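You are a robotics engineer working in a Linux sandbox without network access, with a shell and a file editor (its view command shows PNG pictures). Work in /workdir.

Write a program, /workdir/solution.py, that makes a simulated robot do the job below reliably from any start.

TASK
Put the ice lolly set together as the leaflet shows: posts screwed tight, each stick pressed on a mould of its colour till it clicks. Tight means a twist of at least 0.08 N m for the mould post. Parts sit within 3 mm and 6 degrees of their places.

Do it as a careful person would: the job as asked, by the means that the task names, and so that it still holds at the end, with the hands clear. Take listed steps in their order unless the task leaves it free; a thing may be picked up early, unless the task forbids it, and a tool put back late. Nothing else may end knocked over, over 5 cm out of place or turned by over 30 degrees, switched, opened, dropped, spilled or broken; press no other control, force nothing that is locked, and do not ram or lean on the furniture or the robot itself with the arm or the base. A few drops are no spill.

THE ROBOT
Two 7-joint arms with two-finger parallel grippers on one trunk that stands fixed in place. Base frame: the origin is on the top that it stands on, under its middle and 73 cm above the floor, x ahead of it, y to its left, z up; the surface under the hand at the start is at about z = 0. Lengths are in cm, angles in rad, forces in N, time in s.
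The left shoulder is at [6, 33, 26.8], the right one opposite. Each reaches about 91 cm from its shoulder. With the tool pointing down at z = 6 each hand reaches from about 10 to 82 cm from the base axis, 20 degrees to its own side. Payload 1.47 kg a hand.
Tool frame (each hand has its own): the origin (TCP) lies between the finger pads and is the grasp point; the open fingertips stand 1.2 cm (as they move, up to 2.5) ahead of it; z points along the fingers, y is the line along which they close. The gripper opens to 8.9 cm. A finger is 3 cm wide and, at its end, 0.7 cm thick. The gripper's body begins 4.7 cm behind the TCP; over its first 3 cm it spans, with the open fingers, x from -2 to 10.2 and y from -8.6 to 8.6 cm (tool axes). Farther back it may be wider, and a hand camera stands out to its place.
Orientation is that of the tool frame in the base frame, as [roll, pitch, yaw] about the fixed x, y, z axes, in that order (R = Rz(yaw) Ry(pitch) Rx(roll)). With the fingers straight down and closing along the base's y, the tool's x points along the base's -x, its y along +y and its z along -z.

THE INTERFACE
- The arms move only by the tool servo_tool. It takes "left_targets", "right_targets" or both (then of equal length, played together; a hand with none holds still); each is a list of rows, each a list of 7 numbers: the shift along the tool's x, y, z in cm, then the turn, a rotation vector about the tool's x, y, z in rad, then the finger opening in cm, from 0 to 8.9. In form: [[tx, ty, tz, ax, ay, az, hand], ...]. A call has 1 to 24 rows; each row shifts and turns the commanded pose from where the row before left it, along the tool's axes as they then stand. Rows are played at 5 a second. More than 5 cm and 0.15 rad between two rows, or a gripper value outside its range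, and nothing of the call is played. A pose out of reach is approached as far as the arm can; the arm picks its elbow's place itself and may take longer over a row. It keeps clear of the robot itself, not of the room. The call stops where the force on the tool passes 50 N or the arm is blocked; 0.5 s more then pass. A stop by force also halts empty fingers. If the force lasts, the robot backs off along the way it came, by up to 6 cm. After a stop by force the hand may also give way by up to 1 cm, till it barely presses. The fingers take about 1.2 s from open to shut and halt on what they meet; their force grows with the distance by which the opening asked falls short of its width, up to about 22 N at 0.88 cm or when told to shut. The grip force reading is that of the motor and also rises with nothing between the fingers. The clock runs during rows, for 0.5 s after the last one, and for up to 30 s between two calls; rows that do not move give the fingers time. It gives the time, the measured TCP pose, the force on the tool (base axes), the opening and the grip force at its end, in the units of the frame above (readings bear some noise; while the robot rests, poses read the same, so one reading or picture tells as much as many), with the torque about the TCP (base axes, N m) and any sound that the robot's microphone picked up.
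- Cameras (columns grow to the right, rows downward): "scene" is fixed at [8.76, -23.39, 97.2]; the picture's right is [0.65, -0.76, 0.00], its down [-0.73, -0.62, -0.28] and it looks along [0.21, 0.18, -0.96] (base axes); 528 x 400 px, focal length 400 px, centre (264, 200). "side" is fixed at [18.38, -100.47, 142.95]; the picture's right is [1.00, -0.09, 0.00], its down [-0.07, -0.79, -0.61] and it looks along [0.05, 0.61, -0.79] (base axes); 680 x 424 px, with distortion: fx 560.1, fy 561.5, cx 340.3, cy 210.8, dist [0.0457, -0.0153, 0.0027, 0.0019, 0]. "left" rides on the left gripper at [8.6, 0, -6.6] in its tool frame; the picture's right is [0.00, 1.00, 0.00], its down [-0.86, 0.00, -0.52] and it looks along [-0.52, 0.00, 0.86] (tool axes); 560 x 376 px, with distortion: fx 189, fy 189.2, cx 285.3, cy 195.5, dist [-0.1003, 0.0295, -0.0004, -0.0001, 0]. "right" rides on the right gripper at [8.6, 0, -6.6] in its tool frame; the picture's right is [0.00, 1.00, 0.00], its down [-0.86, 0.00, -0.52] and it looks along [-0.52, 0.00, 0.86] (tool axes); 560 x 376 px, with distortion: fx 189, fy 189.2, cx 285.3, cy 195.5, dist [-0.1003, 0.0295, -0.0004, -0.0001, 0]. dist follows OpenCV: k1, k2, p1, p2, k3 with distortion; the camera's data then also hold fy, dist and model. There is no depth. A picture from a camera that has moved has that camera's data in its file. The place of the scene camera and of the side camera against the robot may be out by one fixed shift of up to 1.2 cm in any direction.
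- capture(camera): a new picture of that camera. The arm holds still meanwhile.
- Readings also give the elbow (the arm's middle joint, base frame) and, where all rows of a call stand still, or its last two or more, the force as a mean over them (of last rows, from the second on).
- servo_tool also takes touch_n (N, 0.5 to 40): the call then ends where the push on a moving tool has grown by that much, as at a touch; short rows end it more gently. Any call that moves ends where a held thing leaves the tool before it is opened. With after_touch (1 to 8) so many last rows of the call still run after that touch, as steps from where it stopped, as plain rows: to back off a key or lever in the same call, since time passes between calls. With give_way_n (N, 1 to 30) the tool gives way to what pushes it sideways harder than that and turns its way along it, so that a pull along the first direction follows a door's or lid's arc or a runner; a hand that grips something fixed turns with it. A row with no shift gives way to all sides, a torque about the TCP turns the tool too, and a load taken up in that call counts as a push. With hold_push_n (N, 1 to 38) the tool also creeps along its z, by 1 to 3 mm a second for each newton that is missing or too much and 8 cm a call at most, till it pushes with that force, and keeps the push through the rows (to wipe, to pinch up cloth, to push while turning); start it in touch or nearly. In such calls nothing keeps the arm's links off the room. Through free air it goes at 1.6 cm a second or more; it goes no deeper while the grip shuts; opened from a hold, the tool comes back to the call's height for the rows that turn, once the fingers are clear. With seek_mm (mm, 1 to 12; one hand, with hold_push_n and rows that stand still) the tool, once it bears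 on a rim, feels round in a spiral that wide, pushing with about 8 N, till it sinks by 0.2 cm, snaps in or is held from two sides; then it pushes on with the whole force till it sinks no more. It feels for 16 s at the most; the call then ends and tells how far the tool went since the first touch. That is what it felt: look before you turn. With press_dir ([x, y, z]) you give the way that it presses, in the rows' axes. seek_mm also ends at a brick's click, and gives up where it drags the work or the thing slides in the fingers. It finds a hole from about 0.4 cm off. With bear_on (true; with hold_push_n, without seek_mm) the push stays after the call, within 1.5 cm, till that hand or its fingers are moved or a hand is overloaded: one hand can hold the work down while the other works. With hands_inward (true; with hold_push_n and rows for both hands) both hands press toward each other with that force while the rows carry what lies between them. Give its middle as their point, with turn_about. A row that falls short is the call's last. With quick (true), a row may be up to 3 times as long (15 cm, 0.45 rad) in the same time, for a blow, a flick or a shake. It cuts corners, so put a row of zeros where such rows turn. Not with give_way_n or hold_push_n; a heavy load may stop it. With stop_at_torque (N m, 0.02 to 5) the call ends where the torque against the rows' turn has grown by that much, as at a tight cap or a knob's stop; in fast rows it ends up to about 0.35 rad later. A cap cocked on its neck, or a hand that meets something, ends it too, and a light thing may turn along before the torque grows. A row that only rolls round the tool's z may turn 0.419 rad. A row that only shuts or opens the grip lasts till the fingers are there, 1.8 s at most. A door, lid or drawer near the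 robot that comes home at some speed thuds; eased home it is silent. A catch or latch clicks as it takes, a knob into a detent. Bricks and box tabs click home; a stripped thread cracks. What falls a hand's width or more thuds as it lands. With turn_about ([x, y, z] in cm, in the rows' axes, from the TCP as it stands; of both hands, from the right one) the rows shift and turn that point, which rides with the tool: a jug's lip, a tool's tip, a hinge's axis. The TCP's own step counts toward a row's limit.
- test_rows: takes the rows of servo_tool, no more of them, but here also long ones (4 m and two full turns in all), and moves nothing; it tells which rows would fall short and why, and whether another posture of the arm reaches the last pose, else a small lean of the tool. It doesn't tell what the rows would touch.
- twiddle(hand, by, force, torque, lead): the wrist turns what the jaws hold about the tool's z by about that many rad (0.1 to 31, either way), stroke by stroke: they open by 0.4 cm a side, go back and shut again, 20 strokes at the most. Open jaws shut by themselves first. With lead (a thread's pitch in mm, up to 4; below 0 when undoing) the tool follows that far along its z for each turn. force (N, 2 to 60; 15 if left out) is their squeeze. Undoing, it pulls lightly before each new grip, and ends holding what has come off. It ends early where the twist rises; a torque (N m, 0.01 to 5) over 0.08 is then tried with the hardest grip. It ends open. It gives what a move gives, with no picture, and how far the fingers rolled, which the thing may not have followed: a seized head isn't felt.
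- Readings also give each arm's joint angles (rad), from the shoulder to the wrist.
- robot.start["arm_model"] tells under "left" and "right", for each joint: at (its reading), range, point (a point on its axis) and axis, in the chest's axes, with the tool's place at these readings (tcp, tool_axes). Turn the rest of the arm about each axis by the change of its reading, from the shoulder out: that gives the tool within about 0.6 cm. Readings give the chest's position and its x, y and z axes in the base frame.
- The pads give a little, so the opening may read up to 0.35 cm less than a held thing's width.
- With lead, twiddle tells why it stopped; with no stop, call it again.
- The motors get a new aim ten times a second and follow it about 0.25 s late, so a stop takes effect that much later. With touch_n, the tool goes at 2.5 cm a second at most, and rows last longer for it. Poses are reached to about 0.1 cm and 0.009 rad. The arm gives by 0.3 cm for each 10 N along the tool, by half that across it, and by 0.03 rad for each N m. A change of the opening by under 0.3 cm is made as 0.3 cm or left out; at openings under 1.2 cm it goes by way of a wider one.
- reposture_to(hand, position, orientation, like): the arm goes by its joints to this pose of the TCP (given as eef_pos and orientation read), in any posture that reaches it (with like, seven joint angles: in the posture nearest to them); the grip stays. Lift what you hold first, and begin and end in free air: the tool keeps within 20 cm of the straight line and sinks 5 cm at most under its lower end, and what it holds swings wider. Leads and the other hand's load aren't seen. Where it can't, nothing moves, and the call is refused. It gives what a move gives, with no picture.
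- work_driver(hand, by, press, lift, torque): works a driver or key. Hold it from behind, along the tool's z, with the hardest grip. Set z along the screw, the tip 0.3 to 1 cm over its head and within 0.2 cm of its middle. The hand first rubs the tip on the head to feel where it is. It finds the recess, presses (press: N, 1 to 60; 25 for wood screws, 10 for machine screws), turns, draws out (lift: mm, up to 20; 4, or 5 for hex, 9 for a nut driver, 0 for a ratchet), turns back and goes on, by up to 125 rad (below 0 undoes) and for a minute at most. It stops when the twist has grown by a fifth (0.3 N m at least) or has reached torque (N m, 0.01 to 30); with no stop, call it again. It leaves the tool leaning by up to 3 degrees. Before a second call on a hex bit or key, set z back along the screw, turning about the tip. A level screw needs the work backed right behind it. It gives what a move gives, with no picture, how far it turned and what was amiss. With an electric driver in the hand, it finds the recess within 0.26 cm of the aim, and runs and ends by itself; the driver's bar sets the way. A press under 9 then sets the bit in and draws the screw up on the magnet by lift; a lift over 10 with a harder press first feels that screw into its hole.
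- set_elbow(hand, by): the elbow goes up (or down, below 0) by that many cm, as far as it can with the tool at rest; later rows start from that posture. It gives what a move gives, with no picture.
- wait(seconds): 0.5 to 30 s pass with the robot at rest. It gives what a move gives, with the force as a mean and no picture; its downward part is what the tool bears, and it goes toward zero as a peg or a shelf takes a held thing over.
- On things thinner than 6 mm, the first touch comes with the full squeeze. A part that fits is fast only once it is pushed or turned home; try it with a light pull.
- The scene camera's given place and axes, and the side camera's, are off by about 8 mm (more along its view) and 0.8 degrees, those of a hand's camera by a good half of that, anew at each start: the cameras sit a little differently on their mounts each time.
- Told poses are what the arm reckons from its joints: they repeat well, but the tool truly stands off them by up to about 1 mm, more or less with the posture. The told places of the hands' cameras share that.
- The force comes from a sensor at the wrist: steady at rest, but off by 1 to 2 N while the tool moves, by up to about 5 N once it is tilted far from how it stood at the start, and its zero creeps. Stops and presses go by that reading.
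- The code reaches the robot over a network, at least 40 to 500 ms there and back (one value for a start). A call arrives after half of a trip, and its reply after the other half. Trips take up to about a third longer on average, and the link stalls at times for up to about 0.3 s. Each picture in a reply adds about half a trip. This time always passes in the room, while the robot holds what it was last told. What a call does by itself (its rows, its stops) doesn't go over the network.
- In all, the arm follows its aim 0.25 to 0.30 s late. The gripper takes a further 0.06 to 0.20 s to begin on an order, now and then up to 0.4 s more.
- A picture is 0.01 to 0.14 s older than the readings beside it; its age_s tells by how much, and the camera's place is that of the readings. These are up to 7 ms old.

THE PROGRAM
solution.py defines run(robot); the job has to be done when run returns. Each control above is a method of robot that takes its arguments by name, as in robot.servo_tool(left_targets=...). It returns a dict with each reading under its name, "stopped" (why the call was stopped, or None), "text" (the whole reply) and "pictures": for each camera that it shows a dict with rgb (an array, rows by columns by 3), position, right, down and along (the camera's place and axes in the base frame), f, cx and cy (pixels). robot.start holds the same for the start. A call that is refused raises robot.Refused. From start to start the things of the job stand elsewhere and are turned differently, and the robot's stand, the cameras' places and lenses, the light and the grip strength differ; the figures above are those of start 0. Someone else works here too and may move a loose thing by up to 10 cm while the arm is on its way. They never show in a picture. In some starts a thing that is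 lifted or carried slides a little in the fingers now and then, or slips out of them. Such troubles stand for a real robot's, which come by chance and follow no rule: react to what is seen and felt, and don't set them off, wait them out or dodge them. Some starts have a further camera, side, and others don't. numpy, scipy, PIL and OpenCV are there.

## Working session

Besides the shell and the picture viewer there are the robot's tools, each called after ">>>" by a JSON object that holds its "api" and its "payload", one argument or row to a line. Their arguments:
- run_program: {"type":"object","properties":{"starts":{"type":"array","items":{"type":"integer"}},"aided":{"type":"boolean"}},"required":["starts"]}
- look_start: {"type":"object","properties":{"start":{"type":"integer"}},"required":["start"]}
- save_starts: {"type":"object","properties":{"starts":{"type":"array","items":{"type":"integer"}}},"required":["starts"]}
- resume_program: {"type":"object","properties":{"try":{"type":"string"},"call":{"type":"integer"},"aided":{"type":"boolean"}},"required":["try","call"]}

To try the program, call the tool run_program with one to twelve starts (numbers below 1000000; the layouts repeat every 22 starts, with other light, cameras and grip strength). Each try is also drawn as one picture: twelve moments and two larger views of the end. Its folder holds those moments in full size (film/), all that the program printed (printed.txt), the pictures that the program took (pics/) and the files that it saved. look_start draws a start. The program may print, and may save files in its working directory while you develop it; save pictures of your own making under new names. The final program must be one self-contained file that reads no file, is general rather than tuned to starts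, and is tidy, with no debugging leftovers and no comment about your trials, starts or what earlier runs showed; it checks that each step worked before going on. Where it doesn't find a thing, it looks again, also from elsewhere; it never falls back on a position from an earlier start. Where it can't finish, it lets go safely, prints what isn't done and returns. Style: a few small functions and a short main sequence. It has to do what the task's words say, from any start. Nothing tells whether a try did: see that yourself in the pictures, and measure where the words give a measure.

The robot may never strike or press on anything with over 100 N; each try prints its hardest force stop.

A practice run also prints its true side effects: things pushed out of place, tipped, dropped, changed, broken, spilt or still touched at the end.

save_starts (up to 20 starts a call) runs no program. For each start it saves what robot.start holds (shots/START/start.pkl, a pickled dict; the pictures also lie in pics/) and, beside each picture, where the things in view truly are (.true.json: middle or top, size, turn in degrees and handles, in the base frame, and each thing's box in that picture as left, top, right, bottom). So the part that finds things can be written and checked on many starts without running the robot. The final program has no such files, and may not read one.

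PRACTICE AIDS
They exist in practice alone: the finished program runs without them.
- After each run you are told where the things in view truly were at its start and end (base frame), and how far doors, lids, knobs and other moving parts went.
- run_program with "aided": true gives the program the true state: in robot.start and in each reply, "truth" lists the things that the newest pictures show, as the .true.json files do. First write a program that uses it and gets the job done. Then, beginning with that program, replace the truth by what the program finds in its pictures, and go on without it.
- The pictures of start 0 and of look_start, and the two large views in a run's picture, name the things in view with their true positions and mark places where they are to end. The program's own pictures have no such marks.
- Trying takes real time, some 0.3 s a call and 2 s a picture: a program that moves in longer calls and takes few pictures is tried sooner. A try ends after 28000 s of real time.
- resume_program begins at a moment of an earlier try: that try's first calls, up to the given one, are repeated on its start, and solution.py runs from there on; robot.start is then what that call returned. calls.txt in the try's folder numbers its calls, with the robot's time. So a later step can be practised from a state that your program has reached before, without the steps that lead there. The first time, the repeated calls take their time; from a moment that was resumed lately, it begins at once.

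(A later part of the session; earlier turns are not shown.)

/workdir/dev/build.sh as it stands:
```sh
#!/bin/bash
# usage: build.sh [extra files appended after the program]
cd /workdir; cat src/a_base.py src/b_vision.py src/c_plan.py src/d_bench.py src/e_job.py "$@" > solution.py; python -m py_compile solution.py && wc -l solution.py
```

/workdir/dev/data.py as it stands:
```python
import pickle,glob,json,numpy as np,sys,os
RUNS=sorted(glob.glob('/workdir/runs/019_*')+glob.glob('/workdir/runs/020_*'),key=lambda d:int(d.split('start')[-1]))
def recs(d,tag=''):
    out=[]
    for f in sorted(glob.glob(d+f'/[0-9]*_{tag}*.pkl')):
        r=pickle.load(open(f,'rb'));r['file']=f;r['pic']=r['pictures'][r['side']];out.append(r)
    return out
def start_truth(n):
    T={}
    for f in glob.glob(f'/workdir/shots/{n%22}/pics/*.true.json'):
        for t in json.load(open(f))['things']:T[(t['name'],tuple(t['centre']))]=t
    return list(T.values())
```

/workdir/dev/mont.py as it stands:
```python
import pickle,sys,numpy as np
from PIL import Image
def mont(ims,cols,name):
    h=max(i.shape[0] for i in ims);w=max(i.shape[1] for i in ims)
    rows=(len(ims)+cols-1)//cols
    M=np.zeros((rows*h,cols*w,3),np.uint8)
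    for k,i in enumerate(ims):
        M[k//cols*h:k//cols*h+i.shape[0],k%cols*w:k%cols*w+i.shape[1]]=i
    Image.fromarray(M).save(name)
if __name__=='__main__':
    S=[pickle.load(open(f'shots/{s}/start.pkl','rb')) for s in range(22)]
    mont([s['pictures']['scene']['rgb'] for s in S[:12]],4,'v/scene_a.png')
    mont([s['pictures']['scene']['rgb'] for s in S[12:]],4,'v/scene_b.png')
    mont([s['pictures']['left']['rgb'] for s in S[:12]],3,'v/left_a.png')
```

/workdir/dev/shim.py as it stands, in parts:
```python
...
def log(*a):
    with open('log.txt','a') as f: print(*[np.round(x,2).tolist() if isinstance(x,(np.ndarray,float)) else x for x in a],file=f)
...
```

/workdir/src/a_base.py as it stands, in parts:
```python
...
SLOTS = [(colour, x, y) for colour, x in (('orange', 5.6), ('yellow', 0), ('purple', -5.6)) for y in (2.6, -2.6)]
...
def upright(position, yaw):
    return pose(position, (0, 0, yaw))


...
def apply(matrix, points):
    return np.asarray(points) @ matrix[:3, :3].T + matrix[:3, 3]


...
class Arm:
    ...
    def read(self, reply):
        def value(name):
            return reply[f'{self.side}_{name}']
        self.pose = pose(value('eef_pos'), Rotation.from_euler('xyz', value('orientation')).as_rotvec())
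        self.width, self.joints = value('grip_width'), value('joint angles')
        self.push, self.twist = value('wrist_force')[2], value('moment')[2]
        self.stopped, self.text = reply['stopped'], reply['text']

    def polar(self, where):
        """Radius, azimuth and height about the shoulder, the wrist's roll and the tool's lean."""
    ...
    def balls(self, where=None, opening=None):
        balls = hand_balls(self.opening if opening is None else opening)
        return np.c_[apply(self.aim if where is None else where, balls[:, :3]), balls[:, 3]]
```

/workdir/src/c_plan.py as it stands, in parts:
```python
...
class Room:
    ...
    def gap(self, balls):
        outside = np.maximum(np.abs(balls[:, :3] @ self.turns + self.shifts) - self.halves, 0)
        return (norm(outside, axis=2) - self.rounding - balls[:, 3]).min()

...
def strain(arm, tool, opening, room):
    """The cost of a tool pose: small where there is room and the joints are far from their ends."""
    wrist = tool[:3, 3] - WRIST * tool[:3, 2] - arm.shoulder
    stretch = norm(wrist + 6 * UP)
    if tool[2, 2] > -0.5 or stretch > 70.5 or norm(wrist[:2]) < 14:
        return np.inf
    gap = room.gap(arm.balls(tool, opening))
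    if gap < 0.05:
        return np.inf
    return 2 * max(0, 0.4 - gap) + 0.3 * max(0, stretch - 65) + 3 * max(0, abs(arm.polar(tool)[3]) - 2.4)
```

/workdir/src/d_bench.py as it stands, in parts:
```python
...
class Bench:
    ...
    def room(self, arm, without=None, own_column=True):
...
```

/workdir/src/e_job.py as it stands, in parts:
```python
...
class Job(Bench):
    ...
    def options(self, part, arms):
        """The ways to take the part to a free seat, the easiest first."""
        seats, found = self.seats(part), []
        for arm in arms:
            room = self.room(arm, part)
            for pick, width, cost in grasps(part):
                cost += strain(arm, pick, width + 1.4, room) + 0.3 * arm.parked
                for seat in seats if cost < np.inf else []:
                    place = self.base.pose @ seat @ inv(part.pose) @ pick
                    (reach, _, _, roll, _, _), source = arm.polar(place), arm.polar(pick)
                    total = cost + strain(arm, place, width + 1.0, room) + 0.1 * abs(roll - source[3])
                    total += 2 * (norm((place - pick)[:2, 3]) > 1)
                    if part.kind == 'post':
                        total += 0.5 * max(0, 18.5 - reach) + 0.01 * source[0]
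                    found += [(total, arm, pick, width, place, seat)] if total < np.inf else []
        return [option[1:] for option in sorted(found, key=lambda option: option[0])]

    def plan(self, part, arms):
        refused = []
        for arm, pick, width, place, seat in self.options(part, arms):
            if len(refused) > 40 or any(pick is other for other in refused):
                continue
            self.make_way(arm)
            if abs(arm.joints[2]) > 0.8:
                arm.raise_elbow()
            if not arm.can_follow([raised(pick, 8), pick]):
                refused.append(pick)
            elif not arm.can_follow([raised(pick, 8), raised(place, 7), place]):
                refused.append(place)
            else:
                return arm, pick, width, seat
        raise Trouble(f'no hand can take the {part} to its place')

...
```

```bash
cd /workdir; cut -c1-220 runs/026_start34/log.txt | grep -v "^      [a-z]* \(mould\|stick\)"| awk '!s[$0]++' | head -70
```

```text
    reposture_to left [-0.902, -0.33, -0.042, 1.995, -0.01, 1.475, -1.588]
    reposture_to left [-0.932, -0.33, -0.016, 1.997, -0.005, 1.473, 0.857]
   fit calibrate 3 q 0.7 d 0.72 e [-0.22, -0.05, -0.01, 0.29, 0.0]
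   fit calibrate 7 q 0.72 d 0.25 e [-0.01, 0.07, -0.01, 0.2, 0.0]
   fit calibrate 7 q 0.76 d 0.48 BIG [0.09, -0.39, -0.0, 0.16, 0.0]
   fit calibrate 11 q 0.83 d 0.42 e [-0.09, -0.03, -0.0, 0.26, 0.0]
survey 68.7 cpu 3.66 pic 12
      blue base [23.15, -33.85, 0.52] 120 
      white deck [41.43, -29.2, 2.2] 88 
      grey post [43.89, -13.91, 3.7] 42 
      grey post [41.63, -46.36, 3.7] 44 
t 68.7 post
   TEST left hand would fall short: row 18, 19 (row 18: the arm would meet the other arm; short by 1.9 cm and 0.052 rad; no clear posture reaches the last pose from her
   TEST left hand would fall short: row 12, 13, 14 (row 12: the arm would meet the other arm; short by 5.4 cm and 0.14 rad; no clear posture reaches the last pose from 
   TEST left hand would fall short: row 13, 14, 15 (row 13: the arm would meet the other arm; short by 4.3 cm and 0.105 rad; no clear posture reaches the last pose from
   TEST left hand would fall short: row 10, 11, 12, 13 (row 10: the arm would meet the other arm; short by 2.4 cm and 0.07 rad; no clear posture reaches the last pose f
   TEST left hand would fall short: row 13, 14 (row 13: the arm would meet the other arm; short by 1.6 cm and 0.035 rad; no clear posture reaches the last pose from her
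   TEST left hand would fall short: row 13, 14 (row 13: the arm would meet the other arm; short by 1.5 cm and 0.035 rad; no clear posture reaches the last pose from her
   TEST left hand would fall short: row 15, 16 (row 15: the arm would meet the other arm; short by 0.4 cm and 0.017 rad; no clear posture reaches the last pose from her
   TEST left hand would fall short: row 17, 18 (row 17: the arm would meet the other arm; short by 1.5 cm and 0.017 rad; no clear posture reaches the last pose from her
   TEST left hand would fall short: row 13, 14 (row 13: the arm would meet the other arm; short by 1.6 cm and 0.017 rad; no clear posture reaches the last pose from her
   TEST left hand would fall short: row 13, 14 (row 13: the arm would meet the other arm; short by 0.7 cm and 0.0 rad; no clear posture reaches the last pose from here;
   TEST left hand would fall short: row 15, 16 (row 15: the arm would meet the other arm; short by 1.6 cm and 0.017 rad; no clear posture reaches the last pose from her
   TEST left hand would fall short: row 18, 19 (row 18: the arm would meet the other arm; short by 1.5 cm and 0.017 rad; no clear posture reaches the last pose from her
   TEST left hand would fall short: row 12, 13, 14 (row 12: the arm would meet the other arm; short by 4.5 cm and 0.279 rad; no clear posture reaches the last pose from
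   TEST left hand would fall short: row 14, 15, 16 (row 14: the arm would meet the other arm; short by 4.5 cm and 0.279 rad; no clear posture reaches the last pose from
   TEST left hand would fall short: row 12, 13, 14 (row 12: the arm would meet the other arm; short by 3.9 cm and 0.244 rad; no clear posture reaches the last pose from
   TEST left hand would fall short: row 15, 16, 17, 18, 19 (row 15: the arm would meet the other arm; short by 0.7 cm and 0.035 rad; no clear posture reaches the last p
   TEST left hand would fall short: row 10, 11, 12, 13 (row 10: the arm would meet the other arm; short by 0.8 cm and 0.052 rad; no clear posture reaches the last pose 
    reposture_to left [-0.922, -0.326, -0.024, 1.993, -0.007, 1.475, 0.501]
  plan grey post right 1.9 [42.43, 0.47, 6.5, 0.27, 0.0, -0.0] [24.03, -0.4, 7.32, 0.4, 0.0, -0.0]
   fit approach 12 q 0.67 d 0.33 e [0.02, -0.11, -0.0, 0.0, 0.0]
   gripped 1.88
   fit regard 13 q 0.63 d 0.02 e [-0.07, 0.0, -0.05, 0.0, 0.0]
   fit track 13 q 0.69 d 0.01 e [0.07, -0.11, -0.02, 0.08, 0.0]
   lower 2.4 True [0.02, 0.05, 0.92] -0.2
   SEEK [0.29, -0.18, 0.4] 
   lower 0.8 True [0.15, -0.18, 0.39] 0.1
   screwed 18.78
   fit track 14 q 0.71 d 0.01 e [0.01, 0.08, -0.0, -0.33, 0.0]
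t 188.0 post
   TROUBLE 188.0 no hand can take the grey post to its place ['bring', 'take', 'approach', 'plan']
survey 230.4 cpu 8.16 pic 27
      blue base [23.35, -34.32, 0.5] 122 
      white deck [41.47, -29.08, 2.19] 88 
      grey post [41.64, -46.17, 3.7] 33 
t 230.4 post
   TROUBLE 230.4 no hand can take the grey post to its place ['bring', 'take', 'approach', 'plan']
    reposture_to left [-0.93, -0.326, -0.017, 1.993, -0.003, 1.477, 0.716]
survey 280.3 cpu 7.88 pic 39
      blue base [23.37, -34.31, 0.5] 123 
      white deck [41.48, -29.06, 2.2] 88 
      grey post [41.69, -46.17, 3.7] 42 
t 280.3 post
   TROUBLE 280.3 no hand can take the grey post to its place ['bring', 'take', 'approach', 'plan']
    reposture_to right [-0.953, -0.326, 0.003, 1.991, 0.002, 1.477, 0.293]
survey 331.7 cpu 7.77 pic 51
      blue base [23.35, -34.31, 0.5] 122 
      white deck [41.47, -29.07, 2.19] 88 
      grey post [41.72, -46.16, 3.7] 41 
t 331.7 post
   TROUBLE 331.7 no hand can take the grey post to its place ['bring', 'take', 'approach', 'plan']
   TROUBLE 331.7 no hand can take the grey post to its place ['_run_code', '<module>', 'run', 'attempt']
END 346.0 cpu 28.72 ['white deck', 'orange mould', 'orange mould', 'yellow mould', 'yellow mould', 'purple mould', 'purple mould', 'orange stick', 'orange stick', 'yellow stick', 'yellow stick', 'purple stick', 'purple s
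```

View /workdir/runs/026_start23/film.png

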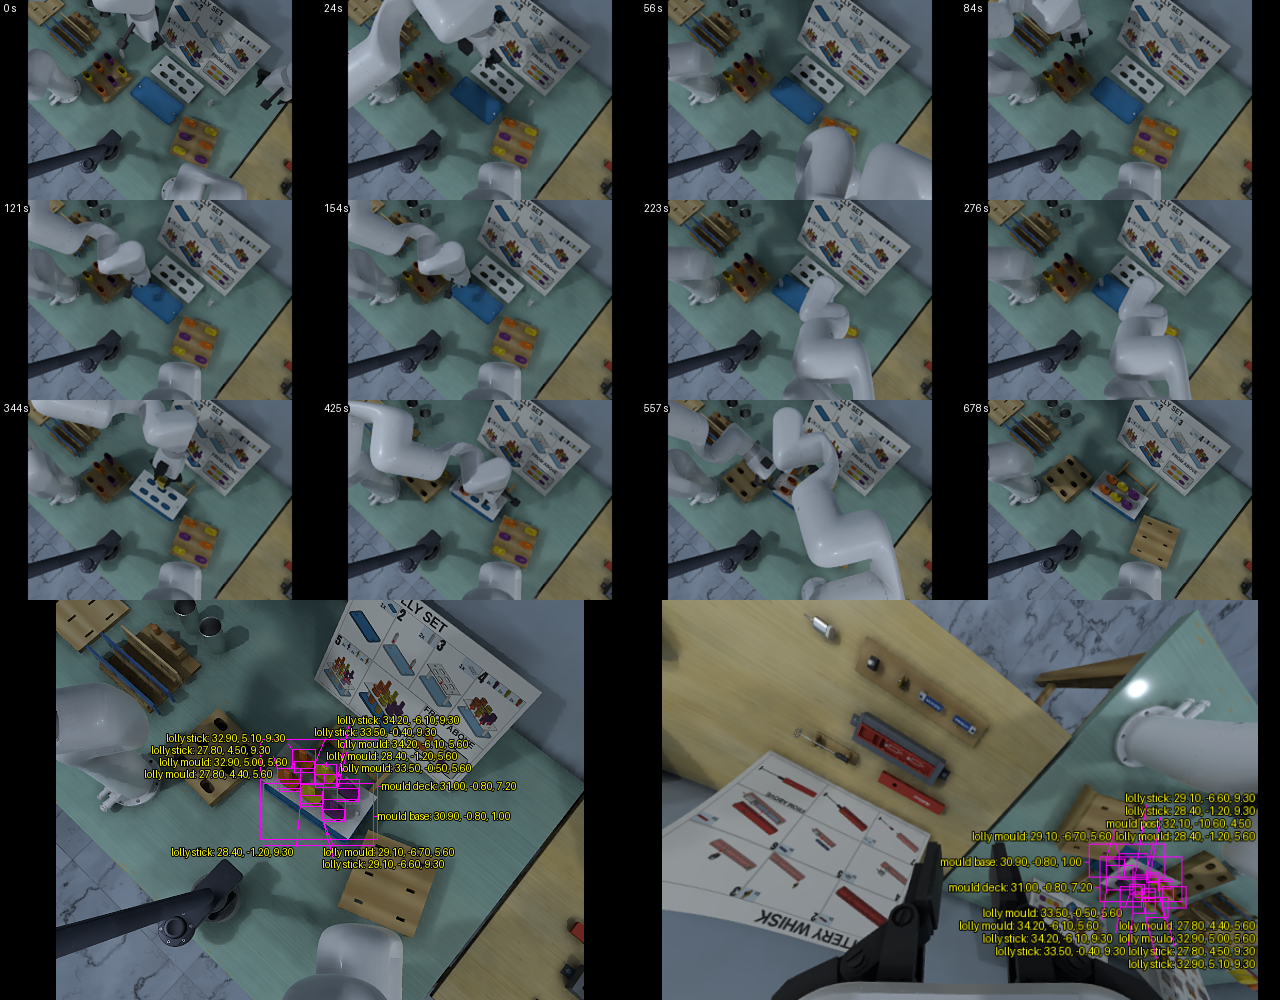

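```bash
cd /workdir; cat > dev/w8.py <<'E'
from vis import *
for n in range(22):
    T=start_truth(n);b=[t for t in T if t['name']=='mould base']
    if not b:print(n,'?');continue
    b=b[0];B=upright([*b['centre'][:2],0],np.radians(b['yaw']%180))
    r=lambda p:round(float(norm(np.array(p[:2])-[6,-33])),1);l=lambda p:round(float(norm(np.array(p[:2])-[6,33])),1)
    print(n,b['centre'][:2],b['yaw']%180,'studs R',[r(apply(B,(x,0,0))) for x in(9.9,-9.9)],'L',[l(apply(B,(x,0,0))) for x in(9.9,-9.9)],'slots',min(r(apply(B,(x,y,0))) for _,x,y in SLOTS),
      'sticks',min([r(t['centre']) for t in T if t['name']=='lolly stick']+[99]),'moulds',min([min(r(t['centre']),l(t['centre'])) for t in T if t['name']=='lolly mould']+[99]))
E
python dev/w8.py; grep -E "span|stroke|plan post|DIFF done_post" runs/019_start12/log.txt | cut -c1-150 | head -40
```

```text
0 [27.8, -0.9] 85.0 studs R [47.7, 30.5] L [33.0, 48.5] slots 32.6 sticks 13.1 moulds 17.6
1 [29.6, -0.7] 92.0 studs R [48.2, 32.8] L [33.3, 49.7] slots 34.0 sticks 16.0 moulds 11.7
2 [22.7, -0.8] 93.0 studs R [45.1, 28.2] L [28.9, 47.0] slots 30.1 sticks 15.7 moulds 19.0
3 [24.0, -10.3] 93.0 studs R [37.0, 22.5] L [37.7, 56.3] slots 23.1 sticks 15.6 moulds 18.7
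4 [25.9, -5.5] 76.0 studs R [43.3, 25.0] L [36.5, 51.2] slots 27.8 sticks 15.1 moulds 19.6
5 [26.5, -20.7] 86.0 studs R [30.7, 20.0] L [48.7, 66.6] slots 18.8 sticks 14.2 moulds 28.6
6 [29.3, -23.4] 90.0 studs R [30.4, 23.3] L [52.0, 70.3] slots 21.1 sticks 16.2 moulds 29.4
7 [22.7, -20.9] 95.0 studs R [27.1, 17.7] L [46.8, 66.1] slots 15.9 sticks 13.9 moulds 27.6
8 [24.3, -32.7] 78.0 studs R [22.7, 18.8] L [59.6, 77.1] slots 15.3 sticks 19.8 moulds 26.6
9 [24.8, -11.9] 100.0 studs R [35.3, 23.4] L [39.1, 58.4] slots 22.9 sticks 21.5 moulds 19.3
10 [22.5, -35.3] 86.0 studs R [18.8, 20.0] L [60.9, 79.8] slots 14.1 sticks 20.7 moulds 19.5
11 [22.1, -0.4] 91.0 studs R [45.4, 27.9] L [28.4, 46.3] slots 30.2 sticks 16.6 moulds 19.4
12 [23.2, -33.7] 120.0 studs R [14.6, 24.0] L [59.4, 78.5] slots 12.5 sticks 22.5 moulds 28.5
13 [22.7, -23.2] 80.0 studs R [26.9, 15.0] L [50.0, 67.6] slots 14.0 sticks 15.2 moulds 24.3
14 [29.4, 0.5] 88.0 studs R [49.5, 33.0] L [32.8, 48.3] slots 34.8 sticks 16.9 moulds 15.1
15 [27.5, -11.6] 97.0 studs R [37.2, 25.5] L [40.3, 59.0] slots 25.0 sticks 15.1 moulds 16.8
16 [21.8, -10.2] 98.0 studs R [35.7, 21.5] L [36.4, 55.7] slots 21.9 sticks 12.7 moulds 14.4
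17 [24.6, 2.4] 56.0 studs R [49.8, 30.2] L [32.9, 40.9] slots 34.2 sticks 11.0 moulds 11.6
18 [24.5, -12.7] 95.0 studs R [34.9, 22.0] L [39.9, 58.8] slots 21.9 sticks 15.2 moulds 19.1
19 [24.3, -0.8] 90.0 studs R [45.9, 28.8] L [30.1, 47.4] slots 30.9 sticks 14.7 moulds 17.7
20 [23.9, 2.8] 60.0 studs R [49.9, 30.1] L [31.5, 40.9] slots 34.4 sticks 13.5 moulds 10.7
21 [24.6, -11.4] 81.0 studs R [37.3, 20.7] L [40.1, 56.8] slots 22.4 sticks 16.3 moulds 18.3grep: runs/019_start12/log.txt: No such file or directory
```

```bash
cd /workdir; for n in 13 7 10 8; do echo "== $n"; grep -E "span|plan post|DIFF done_post|TROUBLE" runs/020_start$n/log.txt | cut -c1-150 | head -12; done; grep -E "span|stroke|plan post|DIFF done_post" runs/019_start12/printed.txt | cut -c1-150 | head -40; cat dev/e12.py | head -30
```

```text
== 13
plan post right cost 0.52 width 1.9 [50.17, 0.69, 6.5, 0.74, 0.0, -0.0] [26.86, 0.82, 7.35, 0.58, 0.0, -0.0] 246
   span 2.0 r 26.98
   DIFF done_post base by [0.6, 0.1, 0.05] yaw 2.0 tilt 0
plan post right cost 1.72 width 1.9 [41.2, -0.2, 6.5, 1.58, 0.0, -0.0] [15.92, 0.01, 7.3, 1.43, 0.0, -0.0] 54
   span 2.0 r 15.97
   DIFF done_post base by [-0.7, 0.1, 0.05] yaw 5.0 tilt 0
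TROUBLE orange mould the right arm was halted: out of reach
== 7
plan post right cost 0.46 width 1.9 [41.18, 0.64, 6.5, 1.82, 0.0, -0.0] [27.08, 0.95, 7.35, 2.28, 0.0, -0.0] 276
   span 2.0 r 27.34
plan post right cost 0.99 width 1.9 [34.12, -0.28, 6.5, 1.94, 0.0, -0.0] [17.29, 0.14, 7.3, 1.48, 0.0, -0.0] 55
   span 2.0 r 17.51
TROUBLE orange mould the orange mould is not in the fingers
== 10
plan post right cost 0.41 width 1.9 [37.7, 0.48, 6.5, 1.93, 0.0, -0.0] [19.95, -0.66, 7.35, 1.63, 0.0, -0.0] 210
   span 2.0 r 19.93
   DIFF done_post base by [0.2, -0.2, 0.05] yaw 0.0 tilt 0
plan post right cost 0.39 width 1.9 [37.49, -0.66, 6.5, 2.27, 0.0, -0.0] [18.89, 0.4, 7.3, 2.15, 0.0, -0.0] 66
   span 2.0 r 18.87
   DIFF done_post base by [0.8, 0.0, 0.05] yaw 3.0 tilt 0
TROUBLE yellow mould the yellow mould is not in the fingers
== 8
plan post right cost 0.47 width 1.9 [43.64, 0.64, 6.5, 0.51, 0.0, -0.0] [18.76, -0.52, 7.35, 0.84, 0.0, -0.0] 204
   span 2.0 r 18.73
   DIFF done_post base by [-0.8, 0.1, 0.05] yaw 5.0 tilt 0
plan post right cost 0.45 width 1.9 [43.67, -0.32, 6.5, -2.35, 0.0, -0.0] [21.32, 0.5, 7.3, -2.19, 0.0, -0.0] 72
   span 2.0 r 21.36
   DIFF done_post base by [1.2, 0.0, 0.05] yaw 6.0 tilt 0
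plan post right cost 0.46 width 1.9 [42.4, 0.46, 6.5, 1.09, 0.0, -0.0] [24.01, -0.4, 7.35, 1.44, 0.0, -0.0] 180
   span 2.0 r 23.96
   stroke 3.44 f 7.4 6.5 m 0.01 0.02 [28.32, -42.43, 7.7] False
   stroke 7.43 f 7.7 5.2 m 0.01 0.01 [28.57, -42.58, 7.69] False
   stroke 11.43 f 8.0 7.3 m 0.01 0.02 [28.73, -42.65, 7.67] False
   stroke 15.43 f 18.6 9.5 m 0.0 0.02 [28.99, -42.78, 7.67] False
   stroke 19.42 f 13.5 8.1 m 0.01 0.22 [29.24, -42.86, 7.62] False
   stroke 19.44 f 13.4 -0.1 m 0.04 0.01 [29.53, -43.03, 8.01] True
   stroke 19.51 f 14.5 -0.1 m 0.01 0.0 [29.72, -43.16, 7.97] True
   DIFF done_post base by [3.4, -0.2, 0.05] yaw -11.0 tilt 0
plan post right cost 0.39 width 1.9 [37.97, -0.36, 6.5, 1.91, 0.0, -0.0] [19.33, 0.45, 7.3, 1.97, 0.0, -0.0] 66
   span 2.0 r 19.4
   stroke 3.91 f 17.3 16.0 m -0.02 0.02 [23.63, -24.27, 7.68] False
   stroke 7.89 f 9.6 6.6 m -0.02 0.01 [23.69, -24.21, 7.34] False
   stroke 11.86 f 9.1 7.0 m 0.0 0.02 [23.78, -24.2, 7.37] False
   stroke 15.83 f 20.2 16.0 m -0.01 0.01 [23.97, -24.16, 7.36] False
   stroke 18.71 f 17.9 1.2 m -0.01 -0.02 [24.01, -24.02, 7.47] True
   stroke 18.79 f 18.3 0.0 m -0.04 -0.01 [24.28, -23.94, 7.41] True
   DIFF done_post base by [2.1, 1.1, 0.05] yaw 7.0 tilt 0
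def ori(h,lean=(0,0,0)):
    return Rot.from_rotvec(lean).as_matrix()@down(h+np.pi)
def test(A,poses,g):
    rows=[];p,R=A.p,A.R
    for q,Q in poses:
        rows.append([*map(float,R.T@(np.array(q)-p)),*map(float,Rot.from_matrix(R.T@Q).as_rotvec()),g]);p,R=np.array(q),Q
    return A.robot.test_rows(**{A.side+'_targets':rows})
def run(robot):
    L=Arm(robot,'left');R=Arm(robot,'right')
    repost(R,[32,-33,25],ori(0),[0.0,-0.4,0,2.1,0,1.4,0])
    first=True
    for h in (-90,90,0):
      for lean in (0,15,30) if h==0 else (0,):
        Q=ori(np.radians(h),(0,np.radians(lean),0))
        for z in (9.7,13,22):
          for r in (11,12,13,14,15,16):
            t=test(R,[([32,-33,22],Q),([6+r,-33,22],Q),([6+r,-33,z-0.01],Q)],2.5)
            if first:print(t);first=False
            print(h,lean,z,r,t['text'].replace('\n',' / '))
```

```bash
cd /workdir; python - <<'E'
def sub(f,a,b):
    s=open(f).read(); assert s.count(a)==1,(f,a); open(f,'w').write(s.replace(a,b))
C,E='src/c_plan.py','src/e_job.py'
sub(E,"""                    if part.kind == 'post':
                        total += 0.5 * max(0, 18.5 - reach) + 0.01 * source[0]
""","""                    if part.kind == 'post':     # a stud near a shoulder comes first, before the base can creep
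                        total += 0.5 * min(reach, 18.5) + 0.01 * source[0]
""")
sub(E,"len(refused) > 40","len(refused) > 150")
sub(C,"""    gap = room.gap(arm.balls(tool, opening))
    if gap < 0.05:
        return np.inf
    return 2 * max(0, 0.4 - gap) + 0.3 * max(0, stretch - 65) + 3 * max(0, abs(arm.polar(tool)[3]) - 2.4)
""","""    gap, to_other_shoulder = room.gap(arm.balls(tool, opening)), norm(tool[:2, 3] - arm.shoulder[:2] * [1, -1])
    excess = [0.4 - gap, stretch - 65, abs(arm.polar(tool)[3]) - 2.4, 20 - to_other_shoulder]
    return np.maximum(excess, 0) @ [2, 0.3, 3, 0.3] if gap > 0.05 else np.inf
""")
sub(C,"norm(wrist[:2]) < 14:","norm(wrist[:2]) < 13.5:")
E
dev/build.sh dev/shim.py
cat > dev/sum.sh <<'E'
#!/bin/bash
# short digest of a run's logs
for d in $(ls -d /workdir/runs/$1_* | sort -V); do echo "== $(basename $d) seeks $(grep -c SEEK $d/log.txt) tests $(grep -c TEST $d/log.txt) snaps $(grep -c 'HEARD.*snap' $d/log.txt) big $(grep -v calibrate $d/log.txt | grep -c BIG) screwed $(grep screwed $d/log.txt | awk '{print $2}' | paste -sd,) $(grep END $d/log.txt | cut -c1-70)"
grep -E "TROUBLE|REFUSED|STOP|HEARD|Error|LIES" $d/log.txt | grep -v -e "set_elbow reach" -e "heard: snap" | cut -c1-170 | head -${2:-8}; done
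E
chmod +x dev/sum.sh
```

```text
1126 solution.py
```

>>> {"api": "run_program", "payload": {
  "starts": [34,35,32,29,30,39,42,24,33,38],
  "aided": true
}}

```text
start 34: the program ran to its end; ended at 328 s after 240 calls; force stops 0; side effects: none; picture: runs/027_start34/film.png
truly, at the start (base frame, cm): mould base middle [23.2, -33.7, 1.0], turned -60.0 degrees; mould deck middle [41.5, -29.2, 2.2], turned -92.0 degrees; lolly mould middle [15.6, -6.2, 4.8], turned -99.0 degrees; lolly mould middle [23.0, 1.7, 4.8], turned -99.0 degrees; lolly mould middle [17.0, 2.6, 4.8], turned -99.0 degrees; lolly mould middle [27.4, -8.2, 4.8], turned -99.0 degrees; lolly mould middle [28.9, 0.7, 4.8], turned -99.0 degrees; lolly mould middle [21.5, -7.2, 4.8], turned -99.0 degrees; mould post middle [43.9, -14.0, 3.7], turned 89.0 degrees; mould post middle [41.6, -46.2, 3.7], turned 59.0 degrees; lolly stick middle [23.1, -53.7, 5.9], turned -84.0 degrees; lolly stick middle [18.1, -63.2, 5.9], turned -84.0 degrees; lolly stick middle [24.0, -62.6, 5.9], turned -84.0 degrees; lolly stick middle [11.2, -54.9, 5.9], turned -84.0 degrees; lolly stick middle [12.1, -63.8, 5.9], turned -84.0 degrees; lolly stick middle [17.1, -54.3, 5.9], turned -84.0 degrees
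truly, at the end (base frame, cm): mould base middle [23.1, -34.5, 1.0], turned -56.0 degrees; mould deck middle [41.5, -29.2, 2.2], turned -92.0 degrees; lolly mould middle [15.6, -6.2, 4.8], turned -99.0 degrees; lolly mould middle [23.0, 1.7, 4.8], turned -99.0 degrees; lolly mould middle [17.0, 2.6, 4.8], turned -99.0 degrees; lolly mould middle [27.4, -8.2, 4.8], turned -99.0 degrees; lolly mould middle [28.9, 0.7, 4.8], turned -99.0 degrees; lolly mould middle [21.5, -7.2, 4.8], turned -99.0 degrees; mould post middle [28.6, -42.7, 4.5], turned 52.0 degrees; mould post middle [41.6, -46.2, 3.7], turned 59.0 degrees; lolly stick middle [23.1, -53.7, 5.9], turned -84.0 degrees; lolly stick middle [18.1, -63.2, 5.9], turned -84.0 degrees; lolly stick middle [24.0, -62.6, 5.9], turned -84.0 degrees; lolly stick middle [11.2, -54.9, 5.9], turned -84.0 degrees; lolly stick middle [12.1, -63.8, 5.9], turned -84.0 degrees; lolly stick middle [17.1, -54.3, 5.9], turned -84.0 degrees
Stopped, as no hand can take the grey post to its place. Not in place: white deck, orange mould, orange mould, yellow mould, yellow mould, purple mould, purple mould, orange stick, orange stick, yellow stick, yellow stick, purple stick, purple stick, grey post

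start 35: the program ran to its end; ended at 355 s after 273 calls; force stops 0; side effects: none; picture: runs/027_start35/film.png
truly, at the start (base frame, cm): mould base middle [22.7, -23.2, 1.0], turned -100.0 degrees; mould deck middle [40.8, -22.3, 2.2], turned -88.0 degrees; lolly mould middle [14.9, 0.9, 4.8], turned -70.0 degrees; lolly mould middle [17.5, 11.4, 4.8], turned -70.0 degrees; lolly mould middle [11.9, 9.4, 4.8], turned -70.0 degrees; lolly mould middle [26.2, 5.0, 4.8], turned -70.0 degrees; lolly mould middle [23.1, 13.5, 4.8], turned -70.0 degrees; lolly mould middle [20.6, 3.0, 4.8], turned -70.0 degrees; mould post middle [44.8, -1.2, 3.7], turned 82.0 degrees; mould post middle [46.4, -41.1, 3.7], turned 79.0 degrees; lolly stick middle [29.7, -41.9, 5.9], turned -86.0 degrees; lolly stick middle [24.4, -51.3, 5.9], turned -86.0 degrees; lolly stick middle [30.4, -50.9, 5.9], turned -86.0 degrees; lolly stick middle [17.8, -42.7, 5.9], turned -86.0 degrees; lolly stick middle [18.4, -51.7, 5.9], turned -86.0 degrees; lolly stick middle [23.7, -42.3, 5.9], turned -86.0 degrees
truly, at the end (base frame, cm): mould base middle [46.3, -30.9, 3.3], turned -89.0 degrees; mould deck middle [45.8, -22.0, 2.2], turned -91.0 degrees; lolly mould middle [14.9, 0.9, 4.8], turned -70.0 degrees; lolly mould middle [17.5, 11.4, 4.8], turned -70.0 degrees; lolly mould middle [11.9, 9.4, 4.8], turned -70.0 degrees; lolly mould middle [26.2, 5.0, 4.8], turned -70.0 degrees; lolly mould middle [23.1, 13.5, 4.8], turned -70.0 degrees; lolly mould middle [20.6, 3.0, 4.8], turned -70.0 degrees; mould post middle [46.6, -21.0, 6.8], turned 68.0 degrees; mould post middle [46.9, -40.8, 7.2], turned 80.0 degrees; lolly stick middle [29.9, -42.6, 5.9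], turned -88.0 degrees; lolly stick middle [24.3, -51.8, 5.9], turned -88.0 degrees; lolly stick middle [30.3, -51.5, 5.9], turned -88.0 degrees; lolly stick middle [18.0, -43.0, 5.9], turned -88.0 degrees; lolly stick middle [18.3, -52.0, 5.9], turned -88.0 degrees; lolly stick middle [24.0, -42.8, 5.9], turned -88.0 degrees
Stopped, as a white deck is not found. Not in place: white deck, orange mould, orange mould, yellow mould, yellow mould, purple mould, purple mould, orange stick, orange stick, yellow stick, yellow stick, purple stick, purple stick, grey post

start 32: the program ran to its end; ended at 577 s after 390 calls; force stops 0; side effects: none; picture: runs/027_start32/film.png
truly, at the start (base frame, cm): mould base middle [22.5, -35.3, 1.0], turned -94.0 degrees; mould deck middle [37.3, -36.0, 2.2], turned -87.0 degrees; lolly mould middle [15.7, -16.1, 4.8], turned -87.0 degrees; lolly mould middle [21.3, -6.9, 4.8], turned -87.0 degrees; lolly mould middle [15.3, -7.1, 4.8], turned -87.0 degrees; lolly mould middle [27.7, -15.6, 4.8], turned -87.0 degrees; lolly mould middle [27.3, -6.6, 4.8], turned -87.0 degrees; lolly mould middle [21.7, -15.9, 4.8], turned -87.0 degrees; mould post middle [39.5, -15.7, 3.7], turned 108.0 degrees; mould post middle [35.6, -56.0, 3.7], turned 92.0 degrees; lolly stick middle [17.1, -55.3, 5.9], turned -98.0 degrees; lolly stick middle [9.9, -63.4, 5.9], turned -98.0 degrees; lolly stick middle [15.9, -64.2, 5.9], turned -98.0 degrees; lolly stick middle [5.2, -53.7, 5.9], turned -98.0 degrees; lolly stick middle [4.0, -62.6, 5.9], turned -98.0 degrees; lolly stick middle [11.1, -54.5, 5.9], turned -98.0 degrees
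truly, at the end (base frame, cm): mould base middle [23.9, -35.8, 1.0], turned -90.0 degrees; mould deck middle [23.8, -35.8, 7.2], turned -90.0 degrees; lolly mould middle [26.5, -30.4, 5.6], turned -90.0 degrees; lolly mould middle [21.3, -30.3, 5.6], turned -90.0 degrees; lolly mould middle [26.5, -35.9, 5.6], turned -90.0 degrees; lolly mould middle [21.2, -35.8, 5.6], turned -90.0 degrees; lolly mould middle [21.2, -41.5, 5.6], turned -91.0 degrees; lolly mould middle [26.4, -41.6, 5.6], turned -90.0 degrees; mould post middle [23.8, -45.7, 4.5], turned 35.0 degrees; mould post middle [23.9, -25.9, 4.5], turned 151.0 degrees; lolly stick middle [26.5, -30.3, 9.3], turned -91.0 degrees; lolly stick middle [21.3, -30.3, 9.4], turned -90.0 degrees; lolly stick middle [26.5, -35.8, 9.3], turned -90.0 degrees; lolly stick middle [21.2, -35.8, 9.3], turned -91.0 degrees; lolly stick middle [26.4, -41.6, 9.3], turned -90.0 degrees; lolly stick middle [21.2, -41.5, 9.3], turned -91.0 degrees

start 29: the program ran to its end; ended at 755 s after 494 calls; force stops 0; side effects: none; picture: runs/027_start29/film.png
truly, at the start (base frame, cm): mould base middle [22.7, -20.9, 1.0], turned -85.0 degrees; mould deck middle [41.6, -23.4, 2.2], turned -90.0 degrees; lolly mould middle [11.3, -3.1, 4.8], turned -84.0 degrees; lolly mould middle [16.3, 6.5, 4.8], turned -84.0 degrees; lolly mould middle [10.4, 5.8, 4.8], turned -84.0 degrees; lolly mould middle [23.3, -1.8, 4.8], turned -84.0 degrees; lolly mould middle [22.3, 7.1, 4.8], turned -84.0 degrees; lolly mould middle [17.3, -2.5, 4.8], turned -84.0 degrees; mould post middle [39.1, -8.5, 3.7], turned 111.0 degrees; mould post middle [38.8, -42.4, 3.7], turned 95.0 degrees; lolly stick middle [30.1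, -39.8, 5.9], turned -90.0 degrees; lolly stick middle [24.1, -48.8, 5.9], turned -90.0 degrees; lolly stick middle [30.1, -48.8, 5.9], turned -90.0 degrees; lolly stick middle [18.1, -39.7, 5.9], turned -90.0 degrees; lolly stick middle [18.1, -48.7, 5.9], turned -90.0 degrees; lolly stick middle [24.1, -39.8, 5.9], turned -90.0 degrees
truly, at the end (base frame, cm): mould base middle [24.8, -20.6, 1.0], turned -83.0 degrees; mould deck middle [24.9, -20.6, 7.2], turned -83.0 degrees; lolly mould middle [26.8, -14.8, 5.6], turned -83.0 degrees; lolly mould middle [21.7, -15.4, 5.6], turned -83.0 degrees; lolly mould middle [22.4, -21.0, 5.6], turned -82.0 degrees; lolly mould middle [27.4, -20.2, 5.6], turned -83.0 degrees; lolly mould middle [22.9, -26.6, 5.6], turned -83.0 degrees; lolly mould middle [28.3, -25.9, 5.6], turned -83.0 degrees; mould post middle [26.1, -30.4, 4.5], turned 81.0 degrees; mould post middle [23.6, -10.7, 4.5], turned 165.0 degrees; lolly stick middle [21.6, -15.3, 9.3], turned -83.0 degrees; lolly stick middle [26.8, -14.8, 9.3], turned -83.0 degrees; lolly stick middle [22.4, -20.9, 9.3], turned -84.0 degrees; lolly stick middle [27.5, -20.3, 9.3], turned -83.0 degrees; lolly stick middle [22.9, -26.6, 9.3], turned -83.0 degrees; lolly stick middle [28.3, -26.0, 9.3], turned -83.0 degrees

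start 30: the program ran to its end; ended at 203 s after 113 calls; force stops 0; side effects: none; picture: runs/027_start30/film.png
truly, at the start (base frame, cm): mould base middle [24.3, -32.7, 1.0], turned -102.0 degrees; mould deck middle [43.3, -30.9, 2.2], turned -91.0 degrees; lolly mould middle [18.6, -9.6, 4.8], turned -102.0 degrees; lolly mould middle [26.4, -2.1, 4.8], turned -102.0 degrees; lolly mould middle [20.5, -0.8, 4.8], turned -102.0 degrees; lolly mould middle [30.3, -12.2, 4.8], turned -102.0 degrees; lolly mould middle [32.2, -3.4, 4.8], turned -102.0 degrees; lolly mould middle [24.4, -10.9, 4.8], turned -102.0 degrees; mould post middle [40.9, -6.8, 3.7], turned 66.0 degrees; mould post middle [47.4, -46.9, 3.7], turned 87.0 degrees; lolly stick middle [26.1, -52.2, 5.9], turned -96.0 degrees; lolly stick middle [19.3, -60.5, 5.9], turned -96.0 degrees; lolly stick middle [25.2, -61.1, 5.9], turned -96.0 degrees; lolly stick middle [14.2, -51.0, 5.9], turned -96.0 degrees; lolly stick middle [13.3, -60.0, 5.9], turned -96.0 degrees; lolly stick middle [20.1, -51.6, 5.9], turned -96.0 degrees
truly, at the end (base frame, cm): mould base middle [24.5, -33.1, 1.0], turned -100.0 degrees; mould deck middle [43.3, -30.9, 2.2], turned -91.0 degrees; lolly mould middle [18.6, -9.6, 4.8], turned -102.0 degrees; lolly mould middle [26.4, -2.1, 4.8], turned -102.0 degrees; lolly mould middle [20.5, -0.8, 4.8], turned -102.0 degrees; lolly mould middle [30.3, -12.2, 4.8], turned -102.0 degrees; lolly mould middle [32.2, -3.4, 4.8], turned -102.0 degrees; lolly mould middle [24.4, -10.9, 4.8], turned -102.0 degrees; mould post middle [26.2, -23.3, 4.5], turned 55.0 degrees; mould post middle [47.4, -46.9, 3.7], turned 87.0 degrees; lolly stick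 middle [26.1, -52.2, 5.9], turned -96.0 degrees; lolly stick middle [19.3, -60.5, 5.9], turned -96.0 degrees; lolly stick middle [25.2, -61.1, 5.9], turned -96.0 degrees; lolly stick middle [14.2, -51.0, 5.9], turned -96.0 degrees; lolly stick middle [13.3, -60.0, 5.9], turned -96.0 degrees; lolly stick middle [20.1, -51.6, 5.9], turned -96.0 degrees
Stopped, as the left arm was halted: out of reach. Not in place: white deck, orange mould, orange mould, yellow mould, yellow mould, purple mould, purple mould, orange stick, orange stick, yellow stick, yellow stick, purple stick, purple stick, grey post
The hands are not parked, as the left arm was halted: out of reach.

start 39: the program ran to its end; ended at 778 s after 433 calls; force stops 0; side effects: none; picture: runs/027_start39/film.png
truly, at the start (base frame, cm): mould base middle [24.6, 2.4, 1.0], turned -124.0 degrees; mould deck middle [43.8, 0.1, 2.2], turned -85.0 degrees; lolly mould middle [15.3, 24.3, 4.8], turned -105.0 degrees; lolly mould middle [23.4, 31.4, 4.8], turned -105.0 degrees; lolly mould middle [17.6, 32.9, 4.8], turned -105.0 degrees; lolly mould middle [26.8, 21.1, 4.8], turned -105.0 degrees; lolly mould middle [29.2, 29.8, 4.8], turned -105.0 degrees; lolly mould middle [21.0, 22.7, 4.8], turned -105.0 degrees; mould post middle [39.5, 20.1, 3.7], turned 106.0 degrees; mould post middle [42.9, -20.7, 3.7], turned 77.0 degrees; lolly stick middle [30.0, -25.8, 5.9], turned -97.0 degrees; lolly stick middle [22.9, -34.0, 5.9], turned -97.0 degrees; lolly stick middle [28.9, -34.7, 5.9], turned -97.0 degrees; lolly stick middle [18.1, -24.3, 5.9], turned -97.0 degrees; lolly stick middle [17.0, -33.2, 5.9], turned -97.0 degrees; lolly stick middle [24.1, -25.0, 5.9],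 turned -97.0 degrees
truly, at the end (base frame, cm): mould base middle [25.2, 2.3, 1.0], turned -121.0 degrees; mould deck middle [25.2, 2.3, 7.2], turned -121.0 degrees; lolly mould middle [25.9, 8.4, 5.6], turned -120.0 degrees; lolly mould middle [30.4, 5.8, 5.6], turned -120.0 degrees; lolly mould middle [27.5, 1.0, 5.6], turned -119.0 degrees; lolly mould middle [23.1, 3.7, 5.6], turned -121.0 degrees; lolly mould middle [20.3, -1.1, 5.6], turned -121.0 degrees; lolly mould middle [24.7, -3.8, 5.6], turned -121.0 degrees; mould post middle [20.1, -6.2, 4.5], turned 46.0 degrees; mould post middle [30.2, 10.8, 4.5], turned 123.0 degrees; lolly stick middle [26.0, 8.5, 9.3], turned -120.0 degrees; lolly stick middle [30.4, 5.9, 9.3], turned -120.0 degrees; lolly stick middle [23.1, 3.7, 9.3], turned 60.0 degrees; lolly stick middle [27.5, 1.1, 9.3], turned -121.0 degrees; lolly stick middle [24.7, -3.8, 9.3], turned -121.0 degrees; lolly stick middle [20.3, -1.0, 9.3], turned -120.0 degrees

start 42: the program ran to its end; ended at 484 s after 264 calls; force stops 0; side effects: none; picture: runs/027_start42/film.png
truly, at the start (base frame, cm): mould base middle [23.9, 2.8, 1.0], turned -120.0 degrees; mould deck middle [43.4, -1.5, 2.2], turned -94.0 degrees; lolly mould middle [16.4, 23.5, 4.8], turned -92.0 degrees; lolly mould middle [22.7, 32.3, 4.8], turned -92.0 degrees; lolly mould middle [16.7, 32.5, 4.8], turned -92.0 degrees; lolly mould middle [28.4, 23.1, 4.8], turned -92.0 degrees; lolly mould middle [28.7, 32.1, 4.8], turned -92.0 degrees; lolly mould middle [22.4, 23.3, 4.8], turned -92.0 degrees; mould post middle [40.8, 13.8, 3.7], turned 53.0 degrees; mould post middle [48.3, -18.6, 3.7], turned 76.0 degrees; lolly stick middle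 [29.3, -23.3, 5.9], turned -58.0 degrees; lolly stick middle [29.0, -34.1, 5.9], turned -58.0 degrees; lolly stick middle [34.1, -31.0, 5.9], turned -58.0 degrees; lolly stick middle [19.1, -29.7, 5.9], turned -58.0 degrees; lolly stick middle [23.9, -37.3, 5.9], turned -58.0 degrees; lolly stick middle [24.2, -26.5, 5.9], turned -58.0 degrees
truly, at the end (base frame, cm): mould base middle [25.0, 2.3, 1.0], turned -119.0 degrees; mould deck middle [25.0, 2.3, 7.2], turned -119.0 degrees; lolly mould middle [16.4, 23.5, 4.8], turned -92.0 degrees; lolly mould middle [22.7, 32.3, 4.8], turned -92.0 degrees; lolly mould middle [16.7, 32.5, 4.8], turned -92.0 degrees; lolly mould middle [28.4, 23.1, 4.8], turned -92.0 degrees; lolly mould middle [28.7, 32.1, 4.8], turned -92.0 degrees; lolly mould middle [22.4, 23.3, 4.8], turned -92.0 degrees; mould post middle [29.9, 11.0, 4.5], turned 51.0 degrees; mould post middle [20.2, -6.3, 4.5], turned 136.0 degrees; lolly stick middle [29.3, -23.3, 5.9], turned -58.0 degrees; lolly stick middle [29.0, -34.1, 5.9], turned -58.0 degrees; lolly stick middle [34.1, -31.0, 5.9], turned -58.0 degrees; lolly stick middle [19.1, -29.7, 5.9], turned -58.0 degrees; lolly stick middle [23.9, -37.3, 5.9], turned -58.0 degrees; lolly stick middle [24.2, -26.5, 5.9], turned -58.0 degrees
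Stopped, as no hand can take the yellow mould to its place. Not in place: orange mould, orange mould, yellow mould, yellow mould, purple mould, purple mould, orange stick, orange stick, yellow stick, yellow stick, purple stick, purple stick

start 24: the program ran to its end; ended at 593 s after 390 calls; force stops 0; side effects: none; picture: runs/027_start24/film.png
truly, at the start (base frame, cm): mould base middle [22.7, -0.8, 1.0], turned -87.0 degrees; mould deck middle [39.0, -1.4, 2.2], turned -102.0 degrees; lolly mould middle [24.0, 23.2, 4.8], turned -97.0 degrees; lolly mould middle [31.0, 31.4, 4.8], turned -97.0 degrees; lolly mould middle [25.0, 32.2, 4.8], turned -97.0 degrees; lolly mould middle [35.9, 21.8, 4.8], turned -97.0 degrees; lolly mould middle [37.0, 30.7, 4.8], turned -97.0 degrees; lolly mould middle [29.9, 22.5, 4.8], turned -97.0 degrees; mould post middle [42.2, 15.1, 3.7], turned 124.0 degrees; mould post middle [47.3, -19.0, 3.7], turned 70.0 degrees; lolly stick middle [34.5, -22.0, 5.9], turned -103.0 degrees; lolly stick middle [26.6, -29.3, 5.9], turned -103.0 degrees; lolly stick middle [32.4, -30.7, 5.9], turned -103.0 degrees; lolly stick middle [22.9, -19.2, 5.9], turned -103.0 degrees; lolly stick middle [20.8, -27.9, 5.9], turned -103.0 degrees; lolly stick middle [28.7, -20.6, 5.9], turned -103.0 degrees
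truly, at the end (base frame, cm): mould base middle [23.5, -0.9, 1.0], turned -80.0 degrees; mould deck middle [23.5, -0.8, 7.2], turned -80.0 degrees; lolly mould middle [25.1, 5.1, 5.6], turned -79.0 degrees; lolly mould middle [20.1, 4.3, 5.6], turned -80.0 degrees; lolly mould middle [26.2, -0.4, 5.6], turned -80.0 degrees; lolly mould middle [21.1, -1.3, 5.6], turned -80.0 degrees; lolly mould middle [22.0, -6.7, 5.6], turned -80.0 degrees; lolly mould middle [27.1, -5.9, 5.6], turned -80.0 degrees; mould post middle [21.8, 8.9, 4.5], turned 118.0 degrees; mould post middle [25.2, -10.6, 4.5], turned 82.0 degrees; lolly stick middle [20.1, 4.4, 9.4], turned -80.0 degrees; lolly stick middle [25.0, 5.3, 9.3], turned -79.0 degrees; lolly stick middle [26.2, -0.2, 9.3], turned -80.0 degrees; lolly stick middle [21.0, -1.2, 9.3], turned -80.0 degrees; lolly stick middle [27.1, -5.8, 9.3], turned -79.0 degrees; lolly stick middle [21.9, -6.6, 9.3], turned -80.0 degrees

start 33: the program ran to its end; ended at 803 s after 428 calls; force stops 0; side effects: none; picture: runs/027_start33/film.png
truly, at the start (base frame, cm): mould base middle [22.1, -0.4, 1.0], turned -89.0 degrees; mould deck middle [41.3, -2.5, 2.2], turned -79.0 degrees; lolly mould middle [23.4, 19.2, 4.8], turned -99.0 degrees; lolly mould middle [30.7, 27.2, 4.8], turned -99.0 degrees; lolly mould middle [24.8, 28.1, 4.8], turned -99.0 degrees; lolly mould middle [35.2, 17.4, 4.8], turned -99.0 degrees; lolly mould middle [36.6, 26.3, 4.8], turned -99.0 degrees; lolly mould middle [29.3, 18.3, 4.8], turned -99.0 degrees; mould post middle [47.4, 13.4, 3.7], turned 79.0 degrees; mould post middle [42.1, -20.0, 3.7], turned 121.0 degrees; lolly stick middle [32.6, -21.8, 5.9], turned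 -79.0 degrees; lolly stick middle [28.5, -31.7, 5.9], turned -79.0 degrees; lolly stick middle [34.4, -30.6, 5.9], turned -79.0 degrees; lolly stick middle [20.9, -24.0, 5.9], turned -79.0 degrees; lolly stick middle [22.6, -32.9, 5.9], turned -79.0 degrees; lolly stick middle [26.8, -22.9, 5.9], turned -79.0 degrees
truly, at the end (base frame, cm): mould base middle [23.2, -1.5, 1.0], turned -86.0 degrees; mould deck middle [23.2, -1.6, 7.2], turned -86.0 degrees; lolly mould middle [25.4, 4.2, 5.6], turned -84.0 degrees; lolly mould middle [20.3, 3.9, 5.6], turned -86.0 degrees; lolly mould middle [25.8, -1.4, 5.6], turned -86.0 degrees; lolly mould middle [20.7, -1.7, 5.6], turned -86.0 degrees; lolly mould middle [21.0, -7.3, 5.6], turned -86.0 degrees; lolly mould middle [26.2, -7.0, 5.6], turned -86.0 degrees; mould post middle [23.8, -11.4, 4.5], turned 19.0 degrees; mould post middle [22.6, 8.4, 4.5], turned 105.0 degrees; lolly stick middle [25.3, 4.3, 9.3], turned -84.0 degrees; lolly stick middle [20.3, 4.0, 9.3], turned -86.0 degrees; lolly stick middle [20.7, -1.6, 9.3], turned -86.0 degrees; lolly stick middle [25.8, -1.4, 9.3], turned -86.0 degrees; lolly stick middle [26.2, -6.9, 9.3], turned -86.0 degrees; lolly stick middle [21.0, -7.3, 9.3], turned -86.0 degrees

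start 38: the program ran to its end; ended at 203 s after 114 calls; force stops 0; side effects: none; picture: runs/027_start38/film.png
truly, at the start (base frame, cm): mould base middle [21.8, -10.2, 1.0], turned -82.0 degrees; mould deck middle [38.3, -9.5, 2.2], turned -94.0 degrees; lolly mould middle [13.7, 11.6, 4.8], turned -87.0 degrees; lolly mould middle [19.2, 20.9, 4.8], turned -87.0 degrees; lolly mould middle [13.2, 20.5, 4.8], turned -87.0 degrees; lolly mould middle [25.7, 12.2, 4.8], turned -87.0 degrees; lolly mould middle [25.2, 21.2, 4.8], turned -87.0 degrees; lolly mould middle [19.7, 11.9, 4.8], turned -87.0 degrees; mould post middle [46.4, 8.7, 3.7], turned 109.0 degrees; mould post middle [43.2, -32.5, 3.7], turned 94.0 degrees; lolly stick middle [30.3, -29.1, 5.9], turned -77.0 degrees; lolly stick middle [26.4, -39.2, 5.9], turned -77.0 degrees; lolly stick middle [32.2, -37.9, 5.9], turned -77.0 degrees; lolly stick middle [18.6, -31.7, 5.9], turned -77.0 degrees; lolly stick middle [20.5, -40.5, 5.9], turned -77.0 degrees; lolly stick middle [24.4, -30.4, 5.9], turned -77.0 degrees
truly, at the end (base frame, cm): mould base middle [21.1, -10.4, 1.0], turned -78.0 degrees; mould deck middle [38.3, -9.5, 2.2], turned -94.0 degrees; lolly mould middle [13.7, 11.6, 4.8], turned -87.0 degrees; lolly mould middle [19.2, 20.9, 4.8], turned -87.0 degrees; lolly mould middle [13.2, 20.5, 4.8], turned -87.0 degrees; lolly mould middle [25.7, 12.2, 4.8], turned -87.0 degrees; lolly mould middle [25.2, 21.2, 4.8], turned -87.0 degrees; lolly mould middle [19.7, 11.9, 4.8], turned -87.0 degrees; mould post middle [23.2, -20.1, 4.5], turned 69.0 degrees; mould post middle [43.2, -32.5, 3.7], turned 94.0 degrees; lolly stick middle [30.3, -29.1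, 5.9], turned -77.0 degrees; lolly stick middle [26.4, -39.2, 5.9], turned -77.0 degrees; lolly stick middle [32.2, -37.9, 5.9], turned -77.0 degrees; lolly stick middle [18.6, -31.7, 5.9], turned -77.0 degrees; lolly stick middle [20.5, -40.5, 5.9], turned -77.0 degrees; lolly stick middle [24.4, -30.4, 5.9], turned -77.0 degrees
Stopped, as the left arm was halted: out of reach. Not in place: white deck, orange mould, orange mould, yellow mould, yellow mould, purple mould, purple mould, orange stick, orange stick, yellow stick, yellow stick, purple stick, purple stick, grey post
The hands are not parked, as the left arm was halted: out of reach.
```

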